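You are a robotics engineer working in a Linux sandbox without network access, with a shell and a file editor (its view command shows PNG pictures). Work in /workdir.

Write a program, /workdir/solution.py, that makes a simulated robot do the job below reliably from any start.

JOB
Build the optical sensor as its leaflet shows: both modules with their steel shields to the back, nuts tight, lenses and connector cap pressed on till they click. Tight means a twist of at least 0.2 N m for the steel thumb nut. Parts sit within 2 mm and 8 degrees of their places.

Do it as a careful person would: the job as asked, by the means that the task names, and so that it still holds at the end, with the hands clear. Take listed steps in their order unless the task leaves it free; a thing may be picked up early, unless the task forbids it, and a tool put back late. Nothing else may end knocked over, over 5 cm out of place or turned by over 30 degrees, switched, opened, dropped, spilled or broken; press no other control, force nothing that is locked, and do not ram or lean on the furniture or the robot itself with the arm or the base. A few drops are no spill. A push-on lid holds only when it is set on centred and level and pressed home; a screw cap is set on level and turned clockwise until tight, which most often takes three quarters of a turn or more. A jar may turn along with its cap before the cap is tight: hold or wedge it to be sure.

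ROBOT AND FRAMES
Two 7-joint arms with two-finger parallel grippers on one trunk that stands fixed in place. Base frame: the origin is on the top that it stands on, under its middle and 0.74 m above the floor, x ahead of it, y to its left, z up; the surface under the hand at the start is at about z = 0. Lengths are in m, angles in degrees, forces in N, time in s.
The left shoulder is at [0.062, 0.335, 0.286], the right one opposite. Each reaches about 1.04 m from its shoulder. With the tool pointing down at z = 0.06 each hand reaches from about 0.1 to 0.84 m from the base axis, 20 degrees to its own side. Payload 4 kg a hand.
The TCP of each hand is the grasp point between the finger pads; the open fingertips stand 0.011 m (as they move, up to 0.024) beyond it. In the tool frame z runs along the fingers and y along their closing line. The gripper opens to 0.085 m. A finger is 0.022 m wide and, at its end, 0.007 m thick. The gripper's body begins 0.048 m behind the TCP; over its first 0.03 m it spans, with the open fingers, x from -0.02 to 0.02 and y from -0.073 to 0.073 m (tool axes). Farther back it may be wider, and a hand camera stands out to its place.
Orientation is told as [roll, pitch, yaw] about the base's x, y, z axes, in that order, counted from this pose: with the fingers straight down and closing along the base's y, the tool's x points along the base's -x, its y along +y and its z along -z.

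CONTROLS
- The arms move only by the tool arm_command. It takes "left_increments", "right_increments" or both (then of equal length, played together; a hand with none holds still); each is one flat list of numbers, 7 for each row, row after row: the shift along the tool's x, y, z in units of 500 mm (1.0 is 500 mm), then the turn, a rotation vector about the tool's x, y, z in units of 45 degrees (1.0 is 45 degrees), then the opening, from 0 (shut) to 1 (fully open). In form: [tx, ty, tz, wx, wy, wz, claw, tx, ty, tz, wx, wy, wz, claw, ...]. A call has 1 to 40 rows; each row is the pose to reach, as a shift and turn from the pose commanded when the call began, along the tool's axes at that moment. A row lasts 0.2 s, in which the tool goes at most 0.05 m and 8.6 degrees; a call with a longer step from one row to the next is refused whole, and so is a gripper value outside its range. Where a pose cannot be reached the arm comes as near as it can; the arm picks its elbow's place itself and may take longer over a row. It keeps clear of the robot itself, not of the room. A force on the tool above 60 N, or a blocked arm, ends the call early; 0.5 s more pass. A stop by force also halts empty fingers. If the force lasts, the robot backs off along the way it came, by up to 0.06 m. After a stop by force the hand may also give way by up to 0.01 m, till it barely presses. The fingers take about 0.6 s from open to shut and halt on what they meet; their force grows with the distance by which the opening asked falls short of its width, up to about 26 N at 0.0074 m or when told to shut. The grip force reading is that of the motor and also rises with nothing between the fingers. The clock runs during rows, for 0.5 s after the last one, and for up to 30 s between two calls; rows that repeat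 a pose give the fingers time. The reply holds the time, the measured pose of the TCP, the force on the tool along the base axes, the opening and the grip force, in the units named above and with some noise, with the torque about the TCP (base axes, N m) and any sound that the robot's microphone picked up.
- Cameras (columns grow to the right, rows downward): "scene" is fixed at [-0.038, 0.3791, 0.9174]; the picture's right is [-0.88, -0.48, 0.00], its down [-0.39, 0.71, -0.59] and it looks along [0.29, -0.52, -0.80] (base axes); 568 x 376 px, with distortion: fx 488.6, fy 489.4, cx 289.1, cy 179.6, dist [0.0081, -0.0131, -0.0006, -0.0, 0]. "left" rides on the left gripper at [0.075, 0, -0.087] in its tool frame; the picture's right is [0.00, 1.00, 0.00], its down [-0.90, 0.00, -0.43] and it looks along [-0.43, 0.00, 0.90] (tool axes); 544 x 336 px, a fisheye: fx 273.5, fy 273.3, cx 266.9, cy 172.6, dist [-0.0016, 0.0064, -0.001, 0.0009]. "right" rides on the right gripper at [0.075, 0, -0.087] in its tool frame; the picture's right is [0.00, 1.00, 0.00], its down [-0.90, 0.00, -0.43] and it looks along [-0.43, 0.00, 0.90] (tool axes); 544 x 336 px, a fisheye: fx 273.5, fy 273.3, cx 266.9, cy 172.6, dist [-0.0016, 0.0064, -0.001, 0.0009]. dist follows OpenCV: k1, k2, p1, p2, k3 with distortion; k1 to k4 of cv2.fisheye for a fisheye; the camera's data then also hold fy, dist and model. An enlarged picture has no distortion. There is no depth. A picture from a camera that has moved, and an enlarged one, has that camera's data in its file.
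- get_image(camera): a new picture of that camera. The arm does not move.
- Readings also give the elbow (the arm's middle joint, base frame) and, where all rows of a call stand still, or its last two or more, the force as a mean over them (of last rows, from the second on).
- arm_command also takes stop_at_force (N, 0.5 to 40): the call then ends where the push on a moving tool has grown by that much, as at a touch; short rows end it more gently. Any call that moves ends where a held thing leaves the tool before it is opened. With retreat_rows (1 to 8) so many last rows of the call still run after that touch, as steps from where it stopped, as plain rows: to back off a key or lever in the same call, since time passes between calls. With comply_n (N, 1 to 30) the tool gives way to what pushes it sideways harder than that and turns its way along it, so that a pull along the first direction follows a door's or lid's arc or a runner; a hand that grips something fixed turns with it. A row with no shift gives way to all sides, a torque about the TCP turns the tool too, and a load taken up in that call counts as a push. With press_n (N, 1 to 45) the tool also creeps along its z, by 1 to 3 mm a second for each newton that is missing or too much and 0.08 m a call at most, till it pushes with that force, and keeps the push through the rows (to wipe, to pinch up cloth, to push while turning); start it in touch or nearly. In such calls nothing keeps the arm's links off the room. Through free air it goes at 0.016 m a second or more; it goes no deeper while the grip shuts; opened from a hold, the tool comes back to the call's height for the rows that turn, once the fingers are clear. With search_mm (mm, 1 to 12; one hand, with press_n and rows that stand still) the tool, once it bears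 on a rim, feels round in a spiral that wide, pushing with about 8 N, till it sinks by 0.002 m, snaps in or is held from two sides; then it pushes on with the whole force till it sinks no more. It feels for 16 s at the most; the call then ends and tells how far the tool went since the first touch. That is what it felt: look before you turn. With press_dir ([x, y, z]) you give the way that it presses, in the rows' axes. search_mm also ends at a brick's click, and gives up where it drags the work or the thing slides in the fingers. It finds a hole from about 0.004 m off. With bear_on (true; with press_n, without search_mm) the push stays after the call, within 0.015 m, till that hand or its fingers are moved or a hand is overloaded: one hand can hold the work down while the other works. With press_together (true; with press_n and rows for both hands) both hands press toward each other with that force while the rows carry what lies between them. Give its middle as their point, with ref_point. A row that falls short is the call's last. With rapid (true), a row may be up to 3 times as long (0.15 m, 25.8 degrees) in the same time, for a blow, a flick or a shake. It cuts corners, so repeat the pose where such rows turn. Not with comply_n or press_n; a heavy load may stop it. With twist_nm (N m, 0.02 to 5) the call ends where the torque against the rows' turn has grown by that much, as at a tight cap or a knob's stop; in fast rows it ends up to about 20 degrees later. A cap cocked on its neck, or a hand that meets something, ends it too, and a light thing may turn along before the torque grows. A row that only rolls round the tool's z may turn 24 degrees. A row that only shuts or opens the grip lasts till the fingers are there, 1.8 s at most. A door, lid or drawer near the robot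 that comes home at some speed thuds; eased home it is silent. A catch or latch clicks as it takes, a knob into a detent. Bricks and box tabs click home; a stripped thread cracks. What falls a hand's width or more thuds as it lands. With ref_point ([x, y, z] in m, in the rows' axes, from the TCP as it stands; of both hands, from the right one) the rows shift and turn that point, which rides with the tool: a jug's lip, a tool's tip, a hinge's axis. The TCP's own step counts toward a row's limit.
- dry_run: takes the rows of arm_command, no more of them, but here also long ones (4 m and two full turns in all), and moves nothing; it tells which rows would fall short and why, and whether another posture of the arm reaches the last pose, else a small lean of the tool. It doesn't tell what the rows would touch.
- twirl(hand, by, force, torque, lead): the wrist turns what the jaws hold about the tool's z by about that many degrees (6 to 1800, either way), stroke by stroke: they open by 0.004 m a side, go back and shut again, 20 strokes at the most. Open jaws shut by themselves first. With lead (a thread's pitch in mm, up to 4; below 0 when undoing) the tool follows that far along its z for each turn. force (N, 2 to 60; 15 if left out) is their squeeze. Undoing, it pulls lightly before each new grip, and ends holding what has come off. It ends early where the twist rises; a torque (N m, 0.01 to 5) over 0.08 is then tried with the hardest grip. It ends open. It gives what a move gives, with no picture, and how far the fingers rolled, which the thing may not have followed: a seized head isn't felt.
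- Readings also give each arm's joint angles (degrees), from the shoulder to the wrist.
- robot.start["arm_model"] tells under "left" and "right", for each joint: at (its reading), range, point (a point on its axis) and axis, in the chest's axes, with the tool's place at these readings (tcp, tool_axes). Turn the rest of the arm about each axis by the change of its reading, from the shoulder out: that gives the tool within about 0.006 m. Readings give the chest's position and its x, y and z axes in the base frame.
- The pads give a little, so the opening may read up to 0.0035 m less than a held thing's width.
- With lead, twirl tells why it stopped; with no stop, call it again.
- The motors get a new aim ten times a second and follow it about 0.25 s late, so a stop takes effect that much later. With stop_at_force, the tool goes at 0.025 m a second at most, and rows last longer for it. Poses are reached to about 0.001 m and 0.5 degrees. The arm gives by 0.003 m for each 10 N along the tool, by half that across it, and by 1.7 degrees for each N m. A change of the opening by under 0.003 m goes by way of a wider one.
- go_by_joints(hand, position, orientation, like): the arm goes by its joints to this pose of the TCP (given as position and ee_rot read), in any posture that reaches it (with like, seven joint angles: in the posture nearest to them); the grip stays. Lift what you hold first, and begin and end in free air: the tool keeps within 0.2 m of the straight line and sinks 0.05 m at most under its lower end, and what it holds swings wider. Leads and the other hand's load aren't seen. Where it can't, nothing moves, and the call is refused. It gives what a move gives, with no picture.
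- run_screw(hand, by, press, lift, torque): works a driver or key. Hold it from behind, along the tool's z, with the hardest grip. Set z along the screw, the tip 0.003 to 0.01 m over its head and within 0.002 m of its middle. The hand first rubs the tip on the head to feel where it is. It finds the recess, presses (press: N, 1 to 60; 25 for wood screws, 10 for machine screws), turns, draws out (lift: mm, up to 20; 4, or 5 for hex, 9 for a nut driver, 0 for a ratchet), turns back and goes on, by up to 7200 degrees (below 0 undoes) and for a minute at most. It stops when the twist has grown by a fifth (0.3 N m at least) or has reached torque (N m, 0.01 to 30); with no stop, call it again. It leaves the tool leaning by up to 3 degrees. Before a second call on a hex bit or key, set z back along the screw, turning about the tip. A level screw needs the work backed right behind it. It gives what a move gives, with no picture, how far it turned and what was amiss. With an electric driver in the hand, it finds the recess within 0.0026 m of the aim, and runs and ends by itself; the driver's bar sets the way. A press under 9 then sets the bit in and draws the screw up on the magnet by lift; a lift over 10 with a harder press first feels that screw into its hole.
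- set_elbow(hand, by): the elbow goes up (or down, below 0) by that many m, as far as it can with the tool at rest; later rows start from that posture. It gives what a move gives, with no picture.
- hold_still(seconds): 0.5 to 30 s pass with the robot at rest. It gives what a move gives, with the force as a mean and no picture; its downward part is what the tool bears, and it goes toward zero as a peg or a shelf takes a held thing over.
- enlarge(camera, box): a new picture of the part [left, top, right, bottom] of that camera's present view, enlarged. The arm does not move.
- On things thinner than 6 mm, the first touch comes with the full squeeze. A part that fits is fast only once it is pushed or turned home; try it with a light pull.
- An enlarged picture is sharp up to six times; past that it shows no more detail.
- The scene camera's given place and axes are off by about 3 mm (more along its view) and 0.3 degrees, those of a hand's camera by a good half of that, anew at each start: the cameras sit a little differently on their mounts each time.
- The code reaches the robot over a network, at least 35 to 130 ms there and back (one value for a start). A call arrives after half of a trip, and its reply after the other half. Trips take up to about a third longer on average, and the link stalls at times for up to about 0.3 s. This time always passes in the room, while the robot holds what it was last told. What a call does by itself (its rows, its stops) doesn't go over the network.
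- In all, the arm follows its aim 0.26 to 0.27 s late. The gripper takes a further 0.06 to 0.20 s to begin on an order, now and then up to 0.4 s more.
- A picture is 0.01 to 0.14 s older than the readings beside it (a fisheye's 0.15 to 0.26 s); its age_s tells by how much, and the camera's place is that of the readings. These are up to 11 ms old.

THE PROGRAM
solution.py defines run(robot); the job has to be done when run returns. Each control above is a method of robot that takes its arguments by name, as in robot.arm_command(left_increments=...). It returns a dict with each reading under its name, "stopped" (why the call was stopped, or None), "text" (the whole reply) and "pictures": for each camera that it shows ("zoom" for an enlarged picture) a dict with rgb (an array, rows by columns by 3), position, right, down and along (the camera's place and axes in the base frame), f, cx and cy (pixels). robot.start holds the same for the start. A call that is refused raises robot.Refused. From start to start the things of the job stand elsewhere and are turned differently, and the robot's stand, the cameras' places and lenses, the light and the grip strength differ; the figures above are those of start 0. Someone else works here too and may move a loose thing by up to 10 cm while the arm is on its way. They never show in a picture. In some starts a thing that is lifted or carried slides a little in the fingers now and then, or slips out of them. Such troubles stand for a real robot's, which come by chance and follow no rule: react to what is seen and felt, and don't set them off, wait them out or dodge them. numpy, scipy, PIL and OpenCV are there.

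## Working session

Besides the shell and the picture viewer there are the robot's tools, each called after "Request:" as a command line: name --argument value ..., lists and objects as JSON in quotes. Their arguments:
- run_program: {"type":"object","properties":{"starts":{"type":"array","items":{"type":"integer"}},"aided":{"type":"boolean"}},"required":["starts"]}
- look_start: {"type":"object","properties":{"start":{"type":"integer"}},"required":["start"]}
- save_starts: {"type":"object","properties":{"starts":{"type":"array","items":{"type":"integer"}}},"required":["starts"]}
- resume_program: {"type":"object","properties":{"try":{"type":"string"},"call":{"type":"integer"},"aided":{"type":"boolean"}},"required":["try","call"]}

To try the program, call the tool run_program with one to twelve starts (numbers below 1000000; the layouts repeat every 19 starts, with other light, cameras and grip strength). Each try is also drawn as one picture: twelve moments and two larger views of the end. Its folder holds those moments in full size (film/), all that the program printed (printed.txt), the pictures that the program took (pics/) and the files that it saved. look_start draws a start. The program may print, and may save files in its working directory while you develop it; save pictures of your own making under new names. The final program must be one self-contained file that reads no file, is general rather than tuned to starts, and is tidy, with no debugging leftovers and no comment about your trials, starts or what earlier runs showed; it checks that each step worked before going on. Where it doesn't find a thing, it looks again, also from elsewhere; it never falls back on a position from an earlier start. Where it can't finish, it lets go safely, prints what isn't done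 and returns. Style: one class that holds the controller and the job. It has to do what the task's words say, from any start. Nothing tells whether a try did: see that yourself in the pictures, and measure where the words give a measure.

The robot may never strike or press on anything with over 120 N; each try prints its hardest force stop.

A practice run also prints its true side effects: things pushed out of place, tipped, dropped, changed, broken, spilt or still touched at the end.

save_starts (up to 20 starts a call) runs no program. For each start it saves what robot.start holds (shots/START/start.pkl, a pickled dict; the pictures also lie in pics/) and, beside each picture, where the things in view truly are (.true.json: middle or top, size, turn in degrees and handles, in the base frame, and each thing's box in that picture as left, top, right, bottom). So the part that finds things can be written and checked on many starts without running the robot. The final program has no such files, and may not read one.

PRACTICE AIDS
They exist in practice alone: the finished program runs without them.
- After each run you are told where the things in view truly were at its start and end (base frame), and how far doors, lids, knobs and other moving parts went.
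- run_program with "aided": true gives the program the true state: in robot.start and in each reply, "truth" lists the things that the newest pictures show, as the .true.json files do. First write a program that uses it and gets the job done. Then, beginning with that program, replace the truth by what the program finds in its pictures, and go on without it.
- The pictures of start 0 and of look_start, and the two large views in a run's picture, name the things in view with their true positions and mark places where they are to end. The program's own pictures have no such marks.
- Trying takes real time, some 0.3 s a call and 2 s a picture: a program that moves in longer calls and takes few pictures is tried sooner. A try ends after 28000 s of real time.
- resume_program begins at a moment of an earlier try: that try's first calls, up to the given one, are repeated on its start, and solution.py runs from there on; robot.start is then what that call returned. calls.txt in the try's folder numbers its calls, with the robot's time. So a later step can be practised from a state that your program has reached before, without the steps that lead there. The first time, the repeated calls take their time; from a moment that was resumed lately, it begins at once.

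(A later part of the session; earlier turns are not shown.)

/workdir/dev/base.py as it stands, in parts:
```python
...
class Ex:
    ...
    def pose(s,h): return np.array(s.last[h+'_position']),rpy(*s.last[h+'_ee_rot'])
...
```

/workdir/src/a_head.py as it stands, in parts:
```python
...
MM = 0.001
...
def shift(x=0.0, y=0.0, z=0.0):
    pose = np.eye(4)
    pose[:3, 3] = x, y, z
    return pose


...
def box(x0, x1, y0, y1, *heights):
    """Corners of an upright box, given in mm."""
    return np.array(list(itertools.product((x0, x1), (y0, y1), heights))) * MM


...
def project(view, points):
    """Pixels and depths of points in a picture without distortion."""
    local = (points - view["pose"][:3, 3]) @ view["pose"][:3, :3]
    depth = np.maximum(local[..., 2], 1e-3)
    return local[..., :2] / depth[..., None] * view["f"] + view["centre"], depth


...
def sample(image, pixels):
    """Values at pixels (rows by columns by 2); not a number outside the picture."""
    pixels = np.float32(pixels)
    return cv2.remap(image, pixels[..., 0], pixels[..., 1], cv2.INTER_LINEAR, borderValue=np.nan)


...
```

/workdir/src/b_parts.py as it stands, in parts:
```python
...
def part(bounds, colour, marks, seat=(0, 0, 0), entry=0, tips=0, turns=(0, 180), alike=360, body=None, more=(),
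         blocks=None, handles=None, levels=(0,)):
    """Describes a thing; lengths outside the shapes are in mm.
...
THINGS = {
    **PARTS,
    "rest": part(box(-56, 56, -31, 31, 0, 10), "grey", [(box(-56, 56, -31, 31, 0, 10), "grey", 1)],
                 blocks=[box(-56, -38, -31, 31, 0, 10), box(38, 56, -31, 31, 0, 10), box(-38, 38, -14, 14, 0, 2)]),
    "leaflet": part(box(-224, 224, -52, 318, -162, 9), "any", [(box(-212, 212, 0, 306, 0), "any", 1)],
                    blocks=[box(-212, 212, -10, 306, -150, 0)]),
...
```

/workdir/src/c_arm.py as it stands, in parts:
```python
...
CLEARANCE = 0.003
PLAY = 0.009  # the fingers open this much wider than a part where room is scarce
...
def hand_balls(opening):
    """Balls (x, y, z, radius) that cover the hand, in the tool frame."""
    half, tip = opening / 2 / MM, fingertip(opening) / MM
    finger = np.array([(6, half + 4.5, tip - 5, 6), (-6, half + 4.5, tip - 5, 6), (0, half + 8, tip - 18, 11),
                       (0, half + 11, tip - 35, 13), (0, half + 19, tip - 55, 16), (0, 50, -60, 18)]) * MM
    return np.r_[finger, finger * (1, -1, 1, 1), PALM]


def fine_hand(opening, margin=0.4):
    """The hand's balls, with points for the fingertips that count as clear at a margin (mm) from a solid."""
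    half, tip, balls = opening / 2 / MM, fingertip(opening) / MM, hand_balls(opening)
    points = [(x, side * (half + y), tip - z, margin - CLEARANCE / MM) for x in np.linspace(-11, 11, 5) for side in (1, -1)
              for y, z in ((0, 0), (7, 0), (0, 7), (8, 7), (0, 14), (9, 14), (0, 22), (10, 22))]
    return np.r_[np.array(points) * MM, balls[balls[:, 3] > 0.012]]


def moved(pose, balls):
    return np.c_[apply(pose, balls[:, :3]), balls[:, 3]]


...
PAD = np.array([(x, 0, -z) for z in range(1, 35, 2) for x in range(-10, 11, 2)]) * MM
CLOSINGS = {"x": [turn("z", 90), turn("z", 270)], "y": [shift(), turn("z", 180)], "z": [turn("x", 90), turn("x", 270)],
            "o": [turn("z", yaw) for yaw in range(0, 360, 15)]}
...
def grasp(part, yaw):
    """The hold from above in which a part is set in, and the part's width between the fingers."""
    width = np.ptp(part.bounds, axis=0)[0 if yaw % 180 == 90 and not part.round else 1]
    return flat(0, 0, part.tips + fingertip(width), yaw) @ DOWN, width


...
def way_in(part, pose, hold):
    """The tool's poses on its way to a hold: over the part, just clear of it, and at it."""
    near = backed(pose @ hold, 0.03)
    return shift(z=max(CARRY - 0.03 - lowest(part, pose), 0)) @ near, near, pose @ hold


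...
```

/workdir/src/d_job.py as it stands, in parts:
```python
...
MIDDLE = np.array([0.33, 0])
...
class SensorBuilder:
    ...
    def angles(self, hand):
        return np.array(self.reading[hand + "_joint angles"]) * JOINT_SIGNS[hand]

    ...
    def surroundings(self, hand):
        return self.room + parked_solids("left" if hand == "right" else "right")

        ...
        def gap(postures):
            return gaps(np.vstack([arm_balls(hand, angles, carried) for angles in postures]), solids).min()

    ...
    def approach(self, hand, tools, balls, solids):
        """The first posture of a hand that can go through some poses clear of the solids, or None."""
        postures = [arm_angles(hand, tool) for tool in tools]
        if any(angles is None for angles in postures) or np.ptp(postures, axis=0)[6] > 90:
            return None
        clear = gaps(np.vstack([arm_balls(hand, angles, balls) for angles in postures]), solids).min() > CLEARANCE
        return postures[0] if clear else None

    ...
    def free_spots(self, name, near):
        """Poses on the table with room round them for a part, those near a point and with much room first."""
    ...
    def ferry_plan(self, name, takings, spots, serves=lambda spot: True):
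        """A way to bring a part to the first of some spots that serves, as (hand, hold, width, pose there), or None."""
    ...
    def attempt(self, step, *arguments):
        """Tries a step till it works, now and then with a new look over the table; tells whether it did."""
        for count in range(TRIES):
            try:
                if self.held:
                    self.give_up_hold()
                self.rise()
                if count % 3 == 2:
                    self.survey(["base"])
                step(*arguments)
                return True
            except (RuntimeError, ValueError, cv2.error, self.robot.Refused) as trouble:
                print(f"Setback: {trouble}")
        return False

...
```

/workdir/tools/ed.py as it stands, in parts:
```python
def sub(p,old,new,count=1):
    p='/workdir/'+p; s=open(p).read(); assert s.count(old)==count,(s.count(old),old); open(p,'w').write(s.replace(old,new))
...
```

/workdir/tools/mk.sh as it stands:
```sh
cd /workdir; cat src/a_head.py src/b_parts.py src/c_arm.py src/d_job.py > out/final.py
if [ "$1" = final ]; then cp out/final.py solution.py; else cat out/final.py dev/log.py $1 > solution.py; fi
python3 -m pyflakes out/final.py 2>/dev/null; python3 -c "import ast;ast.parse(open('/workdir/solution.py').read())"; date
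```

```bash
cd /workdir; for s in runs/031_* runs/032_*; do echo -n "${s#runs/0}: "; grep " twi " $s/log.txt | grep -i "twist" | sed -E "s/.*'torque': ([0-9.]+).*/\1/" | tr '\n' ' '; echo -n "snaps $(grep -c snap $s/log.txt) pops $(grep -c pop $s/log.txt) cracks $(grep -c crack $s/log.txt) "; tail -1 $s/log.txt | sed -E 's/.*cpu ([0-9]+).*/cpu \1/'; done | paste - - ; for s in 73 81; do grep "gasket has left" -B3 runs/032_start$s/log.txt | cut -c1-130; done; grep -B3 -A14 "base has left" runs/032_start93/log.txt | grep -v "go_" | cut -c1-140; ls runs/032_start93/film | tail -4
```

```text
31_start55: 0.3 0.3 snaps 3 pops 0 cracks 0 cpu 638	31_start61: 0.3 0.3 snaps 3 pops 0 cracks 0 cpu 78
31_start62: 0.3 0.3 snaps 3 pops 0 cracks 0 cpu 349	31_start63: 0.3 0.3 snaps 3 pops 0 cracks 0 cpu 68
31_start65: 0.3 0.3 snaps 3 pops 0 cracks 0 cpu 479	31_start66: 0.3 0.3 snaps 3 pops 0 cracks 0 cpu 60
31_start67: 0.3 0.3 snaps 3 pops 0 cracks 0 cpu 97	31_start68: 0.3 0.3 snaps 3 pops 0 cracks 0 cpu 411
31_start69: 0.3 0.3 snaps 3 pops 0 cracks 0 cpu 60	31_start70: 0.3 0.3 snaps 3 pops 0 cracks 0 cpu 86
31_start71: 0.3 0.3 snaps 3 pops 0 cracks 0 cpu 110	31_start74: 0.3 0.3 snaps 3 pops 0 cracks 0 cpu 623
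32_start72: 0.3 0.3 snaps 3 pops 0 cracks 0 cpu 144	32_start73: 0.3 0.3 snaps 3 pops 0 cracks 0 cpu 382
32_start75: 0.3 0.3 snaps 3 pops 0 cracks 0 cpu 297	32_start76: 0.3 0.3 snaps 3 pops 0 cracks 0 cpu 165
32_start77: 0.3 0.3 snaps 3 pops 0 cracks 0 cpu 190	32_start78: 0.3 0.3 snaps 3 pops 0 cracks 0 cpu 201
32_start79: 0.3 0.3 snaps 3 pops 0 cracks 0 cpu 149	32_start80: 0.3 0.3 snaps 3 pops 0 cracks 0 cpu 47
32_start81: 0.3 0.3 snaps 3 pops 0 cracks 0 cpu 198	32_start87: 0.3 0.3 snaps 3 pops 0 cracks 0 cpu 74
32_start88: 0.3 0.3 snaps 3 pops 0 cracks 0 cpu 49	32_start93: 0.3 0.3 snaps 3 pops 0 cracks 0 cpu 385
  109 #60    . arm l  [419.7 344.1  40.5] F [0.3, 0.2, 0.1] w55.8 g32  
  110 #61    . arm l  [420.3 344.2  91.2] F [-0.9, 0.1, 0.4] w55.8 g32  
  112 #62    . go_ l  [373.4 181.   90.3] F [0.1, -1.4, -0.6] w0.0 g26  stopped (left hand): the held thing left the tool; the com
  112 #62 SETBACK RuntimeError('the gasket has left the fingers')
--
  168 #84    . arm l  [377.3 209.7  20.4] F [0.0, 0.3, -0.2] w56.4 g32  
  172 #85    . arm l  [376.5 209.8  90.8] F [-0.2, -0.9, 0.0] w56.4 g31  
  174 #86    . go_ l  [407.4  59.8  91.2] F [1.0, 1.3, 0.7] w0.0 g25  stopped (left hand): the held thing left the tool; the comma
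  174 #86 SETBACK RuntimeError('the gasket has left the fingers')
  109 #58    . arm r  [397.5  18.2  40.3] F [0.4, 0.0, 0.1] w55.9 g36  
  110 #59    . arm r  [397.5  18.2  91.4] F [0.4, 0.3, -0.4] w55.9 g35  
  114 #60    . go_ r  [442.1 -95.6  90.3] F [0.5, 0.1, -0.7] w0.0 g25  stopped (right hand): the held thing left the tool; the com
  114 #60 SETBACK RuntimeError('the gasket has left the fingers')
--
  183 #83    . arm r  [441.8 -84.  103.2] F [0.5, 0.0, 0.2] w56.1 g36  
  183 #83 PUT gasket [280. -80.   0.] tilt 0 lean 0
  186 #84    . go_ r  [335.  -72.   90.9] F [0.2, -0.2, -0.1] w0.0 g29  stopped (right hand): the held thing left the tool; the co
  186 #84 SETBACK RuntimeError('the gasket has left the fingers')
   80 #38    . arm l  [171.7  15.9  90.9] F [0.7, 0.0, -4.6] w56.0 g29  
   80 #38 PUT base [200.  40.   0.] tilt 0 lean 0
   84 #39 SETBACK RuntimeError('the base has left the fingers')
   85 #40    . arm l  [179.4  21.2 117.1] F [0.4, 0.3, -0.5] w0.0 g23  
   85 #40 survey ['base']
   91 #42    . arm l  [429.3 264.7 579.2] F [0.8, 0.2, 0.0] w0.0 g23  
   92 #61 surveyed v20..37
   92 #61 PICK base left lean 0 open 65 from [173.4  34.3  -0. ]
  127 #62    . arm l  [429.2 264.7 579.2] F [0.1, 0.1, 0.3] w64.8 g0  
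  133 #65 spot base v38 s=0.90 moved [-0.2 -2.1  0.1] 
  134 #66    . arm l  [180.1  29.6  90.9] F [-0.1, -0.6, 0.1] w64.8 g0  
  137 #67    . arm l {'stop_at_force': 5} [179.7  30.4  50.4] F [0.2, -0.7, -0.1] w64.8 g0  
  140 #68    . arm l {'stop_at_force': 4} [180.1  30.6  20.9] F [-0.3, 0.3, 0.1] w64.8 g0  
  142 #69    . arm l  [180.2  28.8  21.5] F [-0.8, -2.7, 4.8] w56.2 g30  
  143 #70    . arm l  [180.9  29.9  31.1] F [-0.8, 0.6, -4.6] w56.2 g30  
08_646s.png
09_817s.png
10_1309s.png
11_1439s.png
```

View /workdir/runs/032_start93/film.png

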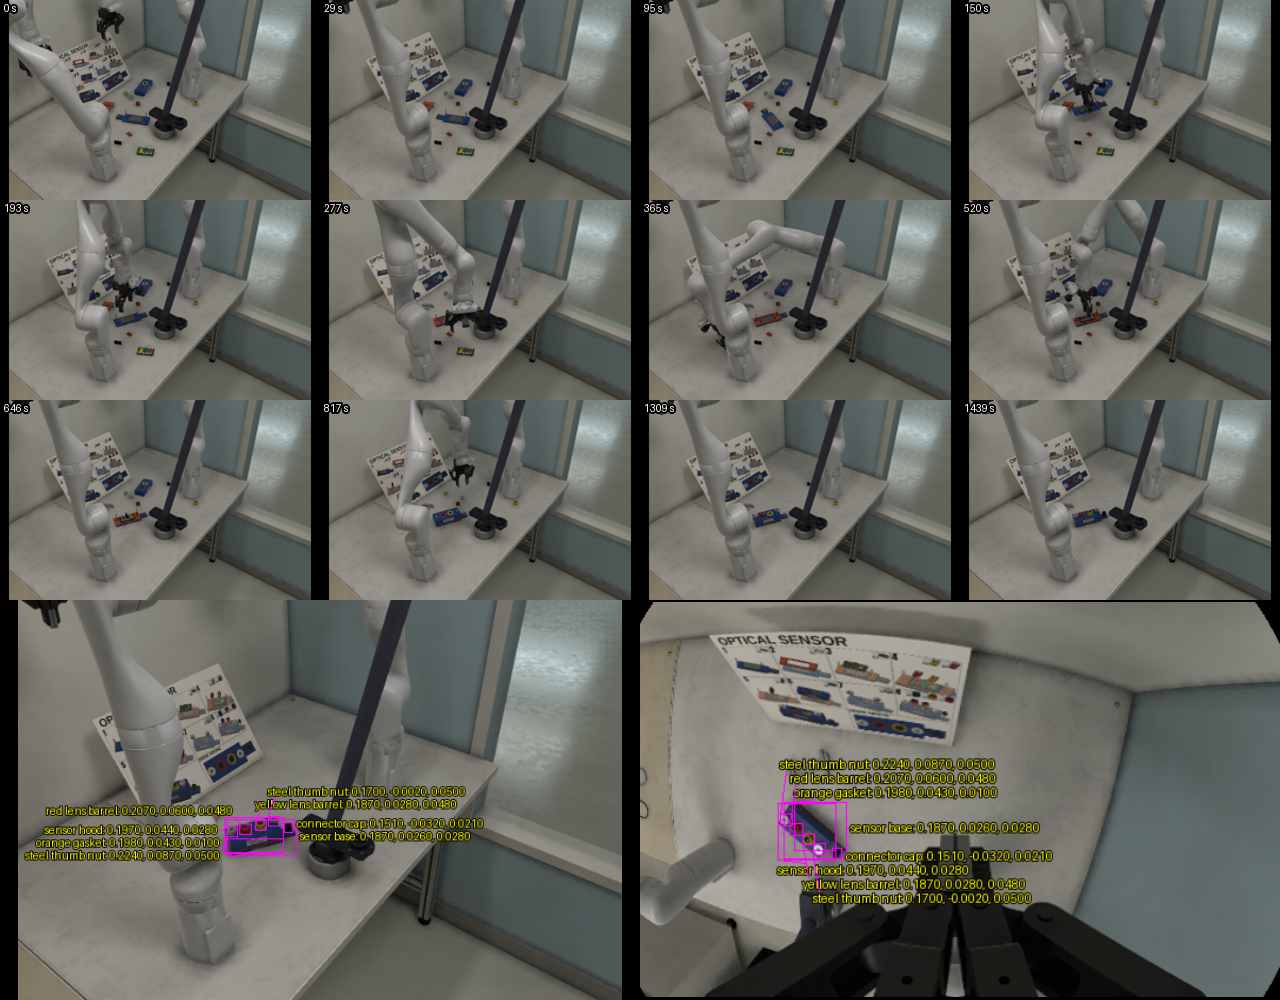

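```bash
cd /workdir; sh tools/mk.sh final; wc solution.py; awk 'length>120{print FILENAME": "FNR": "length": "$0}' src/*.py; python3 - <<'E'
import ast,re
s=open('/workdir/solution.py').read(); t=ast.parse(s)
names=[n.name for n in ast.walk(t) if isinstance(n,(ast.FunctionDef,ast.ClassDef))]+[x.id for n in t.body if isinstance(n,ast.Assign) for tt in n.targets for x in ast.walk(tt) if isinstance(x,ast.Name)]
print('used once:',[n for n in names if len(re.findall(r'\b'+n+r'\b',s))<2])
print([l for l in s.splitlines() if '#' in l])
print(re.findall(r'(?i).*\b(?:start \d|trial|debug|truth|open\(|pickle|layout)\b.*',s))
E
head -12 solution.py
```

```text
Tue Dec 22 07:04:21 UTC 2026
 1545  9918 78649 solution.py
src/b_parts.py: 55: 123:                  [(box(-63.7, 63.7, -27.7, 27.7, 1.2, 7.2), "blue", 1), (box(55, 102.7, -14.7, 14.7, 1.2, 7.2), "blue", 1),
src/b_parts.py: 238: 121:         shown = sum(np.nan_to_num(sample(image, project(view, points)[0]), nan=-0.3) for view, image in zip(views, maps))
src/c_arm.py: 71: 123:     points = [(x, side * (half + y), tip - z, margin - CLEARANCE / MM) for x in np.linspace(-11, 11, 5) for side in (1, -1)
src/c_arm.py: 117: 121:     return [np.r_[angles[:6], roll] for angles in stops if angles is not None for roll in (angles[6], start[6], goal[6])]
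src/c_arm.py: 121: 121:     """The quickest way from the first of some postures to the second, by steps that are clear; None if there is none."""
src/c_arm.py: 188: 123:             grid = np.array(list(itertools.product(np.linspace(-1, 1, 15), [0], np.linspace(-1, 1, 15)))) * (half + 6 * MM)
src/d_job.py: 167: 123:             stops += [angles for angles in more(hand, start, goal) if angles is not None and gap([angles]) > 3 * CLEARANCE]
src/d_job.py: 347: 123:         marks = [(THINGS[name].all_round[0], pose) for name, pose in self.places.items() if name not in (left_out, "base")]
src/d_job.py: 381: 125:             starts += [seat @ shift(*step) for step in itertools.product((-0.008, 0, 0.008), (-0.008, 0, 0.008), (0, 0.005))]
src/d_job.py: 437: 121:             sweep = np.vstack([moved(seat @ hold, hand_balls(0.04)) for hold, _ in (grasp(part, y) for y in part.turns)])
src/d_job.py: 475: 124:             start = self.approach(hand, way_in(part, pose, hold), fine_hand(width + PLAY), self.surroundings(hand) + blocks)
src/d_job.py: 477: 123:                 ways.append((cost + 8 * (hand != self.hand) + self.chance.uniform(0, 8), hand, start, hold, width, stance))
src/d_job.py: 513: 121:         spots = [spot for spot in self.free_spots("base", MIDDLE)[:200] if self.ferry_plan("base", takings, [spot])][:24]
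used once: ['run', '__init__']
['# ---------------------------------------------------------------- geometry', '# ---------------------------------------------------------------- pictures', '# ---------------------------------------------------------------- the things of the job', "# Each frame lies in the middle of its part's underside. On the base, x points to the connector and y to the back.", '# The leaflet leans back on its lower edge; it is known by its figure "from above".', '# ---------------------------------------------------------------- finding things', '# ---------------------------------------------------------------- arms', 'CARRY = 0.07  # what the hand moves over the table keeps this high', 'PLAY = 0.009  # the fingers open this much wider than a part where room is scarce', '# ---------------------------------------------------------------- holds', "# A hold is the tool's pose in a part's frame.", '# ---------------------------------------------------------------- the job', 'GOOD_STEEL_FIT = 0.76  # bare steel has no colour, so stray edges pass for it more easily', '    # ------------------------------------------------------------ readings and moves', '    # ------------------------------------------------------------ clear ways', '    # ------------------------------------------------------------ looking', '    # ------------------------------------------------------------ parts that have fallen or been moved', '    # ------------------------------------------------------------ planning', '    # ------------------------------------------------------------ handling']
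[]
import itertools
from types import SimpleNamespace

import cv2
import numpy as np
from scipy.sparse.csgraph import dijkstra
from scipy.spatial.transform import Rotation

MM = 0.001


# ---------------------------------------------------------------- geometry
```

```bash
cd /workdir && python3 - <<'E'
import sys; sys.path.insert(0,'tools')
from ed import *
sub('src/a_head.py','import itertools\n','''"""Builds the optical sensor as its leaflet shows.

The hand cameras find the parts by fitting their outlines to the pictures' edges. Each part is then carried to the
base on a way that is clear of all that is known, measured in the fingers, set in by feel and checked: lenses and cap
by their click, nuts by their twist, and all in a picture. A part that slips or is moved is looked for, set upright
if need be, and tried again.
"""
import itertools
''')
sub('src/b_parts.py','''                 [(box(-63.7, 63.7, -27.7, 27.7, 1.2, 7.2), "blue", 1), (box(55, 102.7, -14.7, 14.7, 1.2, 7.2), "blue", 1),
''','''                 [(box(-63.7, 63.7, -27.7, 27.7, 1.2, 7.2), "blue", 1),
                  (box(55, 102.7, -14.7, 14.7, 1.2, 7.2), "blue", 1),
''')
sub('src/b_parts.py','''        shown = sum(np.nan_to_num(sample(image, project(view, points)[0]), nan=-0.3) for view, image in zip(views, maps))
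''','''        shown = sum(np.nan_to_num(sample(image, project(view, points)[0]), nan=-0.3)
                    for view, image in zip(views, maps))
''')
sub('src/c_arm.py','''    points = [(x, side * (half + y), tip - z, margin - CLEARANCE / MM) for x in np.linspace(-11, 11, 5) for side in (1, -1)
''','''    points = [(x, side * (half + y), tip - z, margin - CLEARANCE / MM)
              for x in np.linspace(-11, 11, 5) for side in (1, -1)
''')
sub('src/c_arm.py','''    return [np.r_[angles[:6], roll] for angles in stops if angles is not None for roll in (angles[6], start[6], goal[6])]
''','''    return [np.r_[angles[:6], roll] for angles in stops if angles is not None
            for roll in (angles[6], start[6], goal[6])]
''')
sub('src/c_arm.py','by steps that are clear; None if there is none.','by steps that are clear; or None.')
sub('src/c_arm.py','''            grid = np.array(list(itertools.product(np.linspace(-1, 1, 15), [0], np.linspace(-1, 1, 15)))) * (half + 6 * MM)
''','''            grid = PLACES * (half + 6 * MM)
''')
sub('src/c_arm.py','''CLOSINGS = {''','''PLACES = np.array([(x, 0, z) for x in np.linspace(-1, 1, 15) for z in np.linspace(-1, 1, 15)])
CLOSINGS = {''')
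sub('src/d_job.py','''            stops += [angles for angles in more(hand, start, goal) if angles is not None and gap([angles]) > 3 * CLEARANCE]
''','''            stops += [stop for stop in more(hand, start, goal) if stop is not None and gap([stop]) > 3 * CLEARANCE]
''')
sub('src/d_job.py','''        marks = [(THINGS[name].all_round[0], pose) for name, pose in self.places.items() if name not in (left_out, "base")]
''','''        """The outlines of the things whose places are known, each with its thing's pose."""
        marks = [(THINGS[name].all_round[0], pose) for name, pose in self.places.items()
                 if name not in (left_out, "base")]
''')
sub('src/d_job.py','''            starts += [seat @ shift(*step) for step in itertools.product((-0.008, 0, 0.008), (-0.008, 0, 0.008), (0, 0.005))]
''','''            starts += [seat @ shift(x * MM, y * MM, z * MM) for x in (-8, 0, 8) for y in (-8, 0, 8) for z in (0, 5)]
''')
sub('src/d_job.py','''            sweep = np.vstack([moved(seat @ hold, hand_balls(0.04)) for hold, _ in (grasp(part, y) for y in part.turns)])
''','''            sweep = np.vstack([moved(seat @ grasp(part, yaw)[0], hand_balls(0.04)) for yaw in part.turns])
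''')
sub('src/d_job.py','''            start = self.approach(hand, way_in(part, pose, hold), fine_hand(width + PLAY), self.surroundings(hand) + blocks)
            if start is not None:
                ways.append((cost + 8 * (hand != self.hand) + self.chance.uniform(0, 8), hand, start, hold, width, stance))
''','''            solids = self.surroundings(hand) + blocks
            start = self.approach(hand, way_in(part, pose, hold), fine_hand(width + PLAY), solids)
            if start is not None:
                extra = 8 * (hand != self.hand) + self.chance.uniform(0, 8)
                ways.append((cost + extra, hand, start, hold, width, stance))
''')
sub('src/d_job.py','''        spots = [spot for spot in self.free_spots("base", MIDDLE)[:200] if self.ferry_plan("base", takings, [spot])][:24]
''','''        spots = self.free_spots("base", MIDDLE)[:200]
        spots = [spot for spot in spots if self.ferry_plan("base", takings, [spot])][:24]
''')
sub('src/d_job.py','except (RuntimeError, ValueError, cv2.error, self.robot.Refused) as trouble','except (RuntimeError, ValueError, LookupError, cv2.error, self.robot.Refused) as trouble')
E
sh tools/mk.sh final; awk 'length>120{print FILENAME": "FNR": "length}' src/*.py; python3 dev/fake.py 1 4 & python3 dev/fake.py 17; wait; sed -n '/def tighten/,/def inspect/p' solution.py; grep " twi " runs/032_start80/log.txt | cut -c1-260
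```

```text
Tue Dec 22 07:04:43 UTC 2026
1 cpu 86 sim 822 swings 39 via 1 [base R 0.20,-0.06 t0] R R [red module R~15 0.18,0.24 t0] R R R R R L L L [cap L~15 0.24,-0.30 t0] L
17 cpu 89 sim 868 swings 50 via 8 [base L 0.18,0.00 t0] L [board R~15 0.20,0.26 t0] R R R R L L L L [yellow lens R~45 0.14,-0.22 t0] L L
4 cpu 4 sim 751 swings 37 via 1 R R R R R L R L R L L
    def tighten(self, name):
        """Runs the held nut down its stud till the twist tells that it is tight, and not merely cocked."""
        to_go = min(self.height(self.tool()), 6 * MM) - 2.2 * MM
        self.let_go()
        for torque in NUT_TORQUES:
            reply = self.call("twirl", hand=self.hand, by=900, force=15, torque=torque, lead=PITCH / MM)
            to_go -= reply["fingers rolled"] / 360 * PITCH
            if "twist" in (reply["stopped"] or ""):
                break
        self.aim, self.opening = self.tool(), self.width()
        self.rise(CARRY + 0.055)
        if "twist" not in (reply["stopped"] or "") or to_go > 0:
            raise RuntimeError(f"the {name} didn't come tight")

    def inspect(self, name):
  464 #256    . twi l {'by': 900, 'torque': 0.3} [ 463.6 -239.1   74.5] F [0.7, -0.1, -0.8] w37.7 g0   880.0
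  536 #257    . twi l {'by': 900, 'torque': 0.3} [ 464.2 -238.9   72.3] F [0.3, -1.1, -0.2] w37.7 g0   900.0
  587 #258    . twi l {'by': 900, 'torque': 0.3} [ 464.9 -238.9   71.2] F [0.3, 0.5, 0.9] w37.7 g0  the twist at the wrist rose to the torque asked for 398.0
  689 #287    . twi r {'by': 900, 'torque': 0.3} [ 413.  -148.2   76.4] F [-0.2, 0.2, -0.4] w36.1 g0   850.0
  760 #288    . twi r {'by': 900, 'torque': 0.3} [ 413.1 -149.    75.2] F [0.6, 0.7, -0.7] w36.1 g0   900.0
  811 #289    . twi r {'by': 900, 'torque': 0.3} [ 413.3 -148.9   75.1] F [0.3, -0.6, -1.3] w37.0 g0  the twist at the wrist rose to the torque asked for 444.0
```

```bash
cd /workdir; ls; wc -l solution.py; python3 -c "import ast;ast.parse(open('solution.py').read());print('ok')"; grep -n "open(\|log\b\|debug" solution.py | head
```

```text
dev
out
pics
runs
shots
solution.py
src
start0
tools
1562 solution.py
ok
104:    maps = {"light": np.log(light), "black": black, "dark": np.minimum(1.5 * black, 1)}
```

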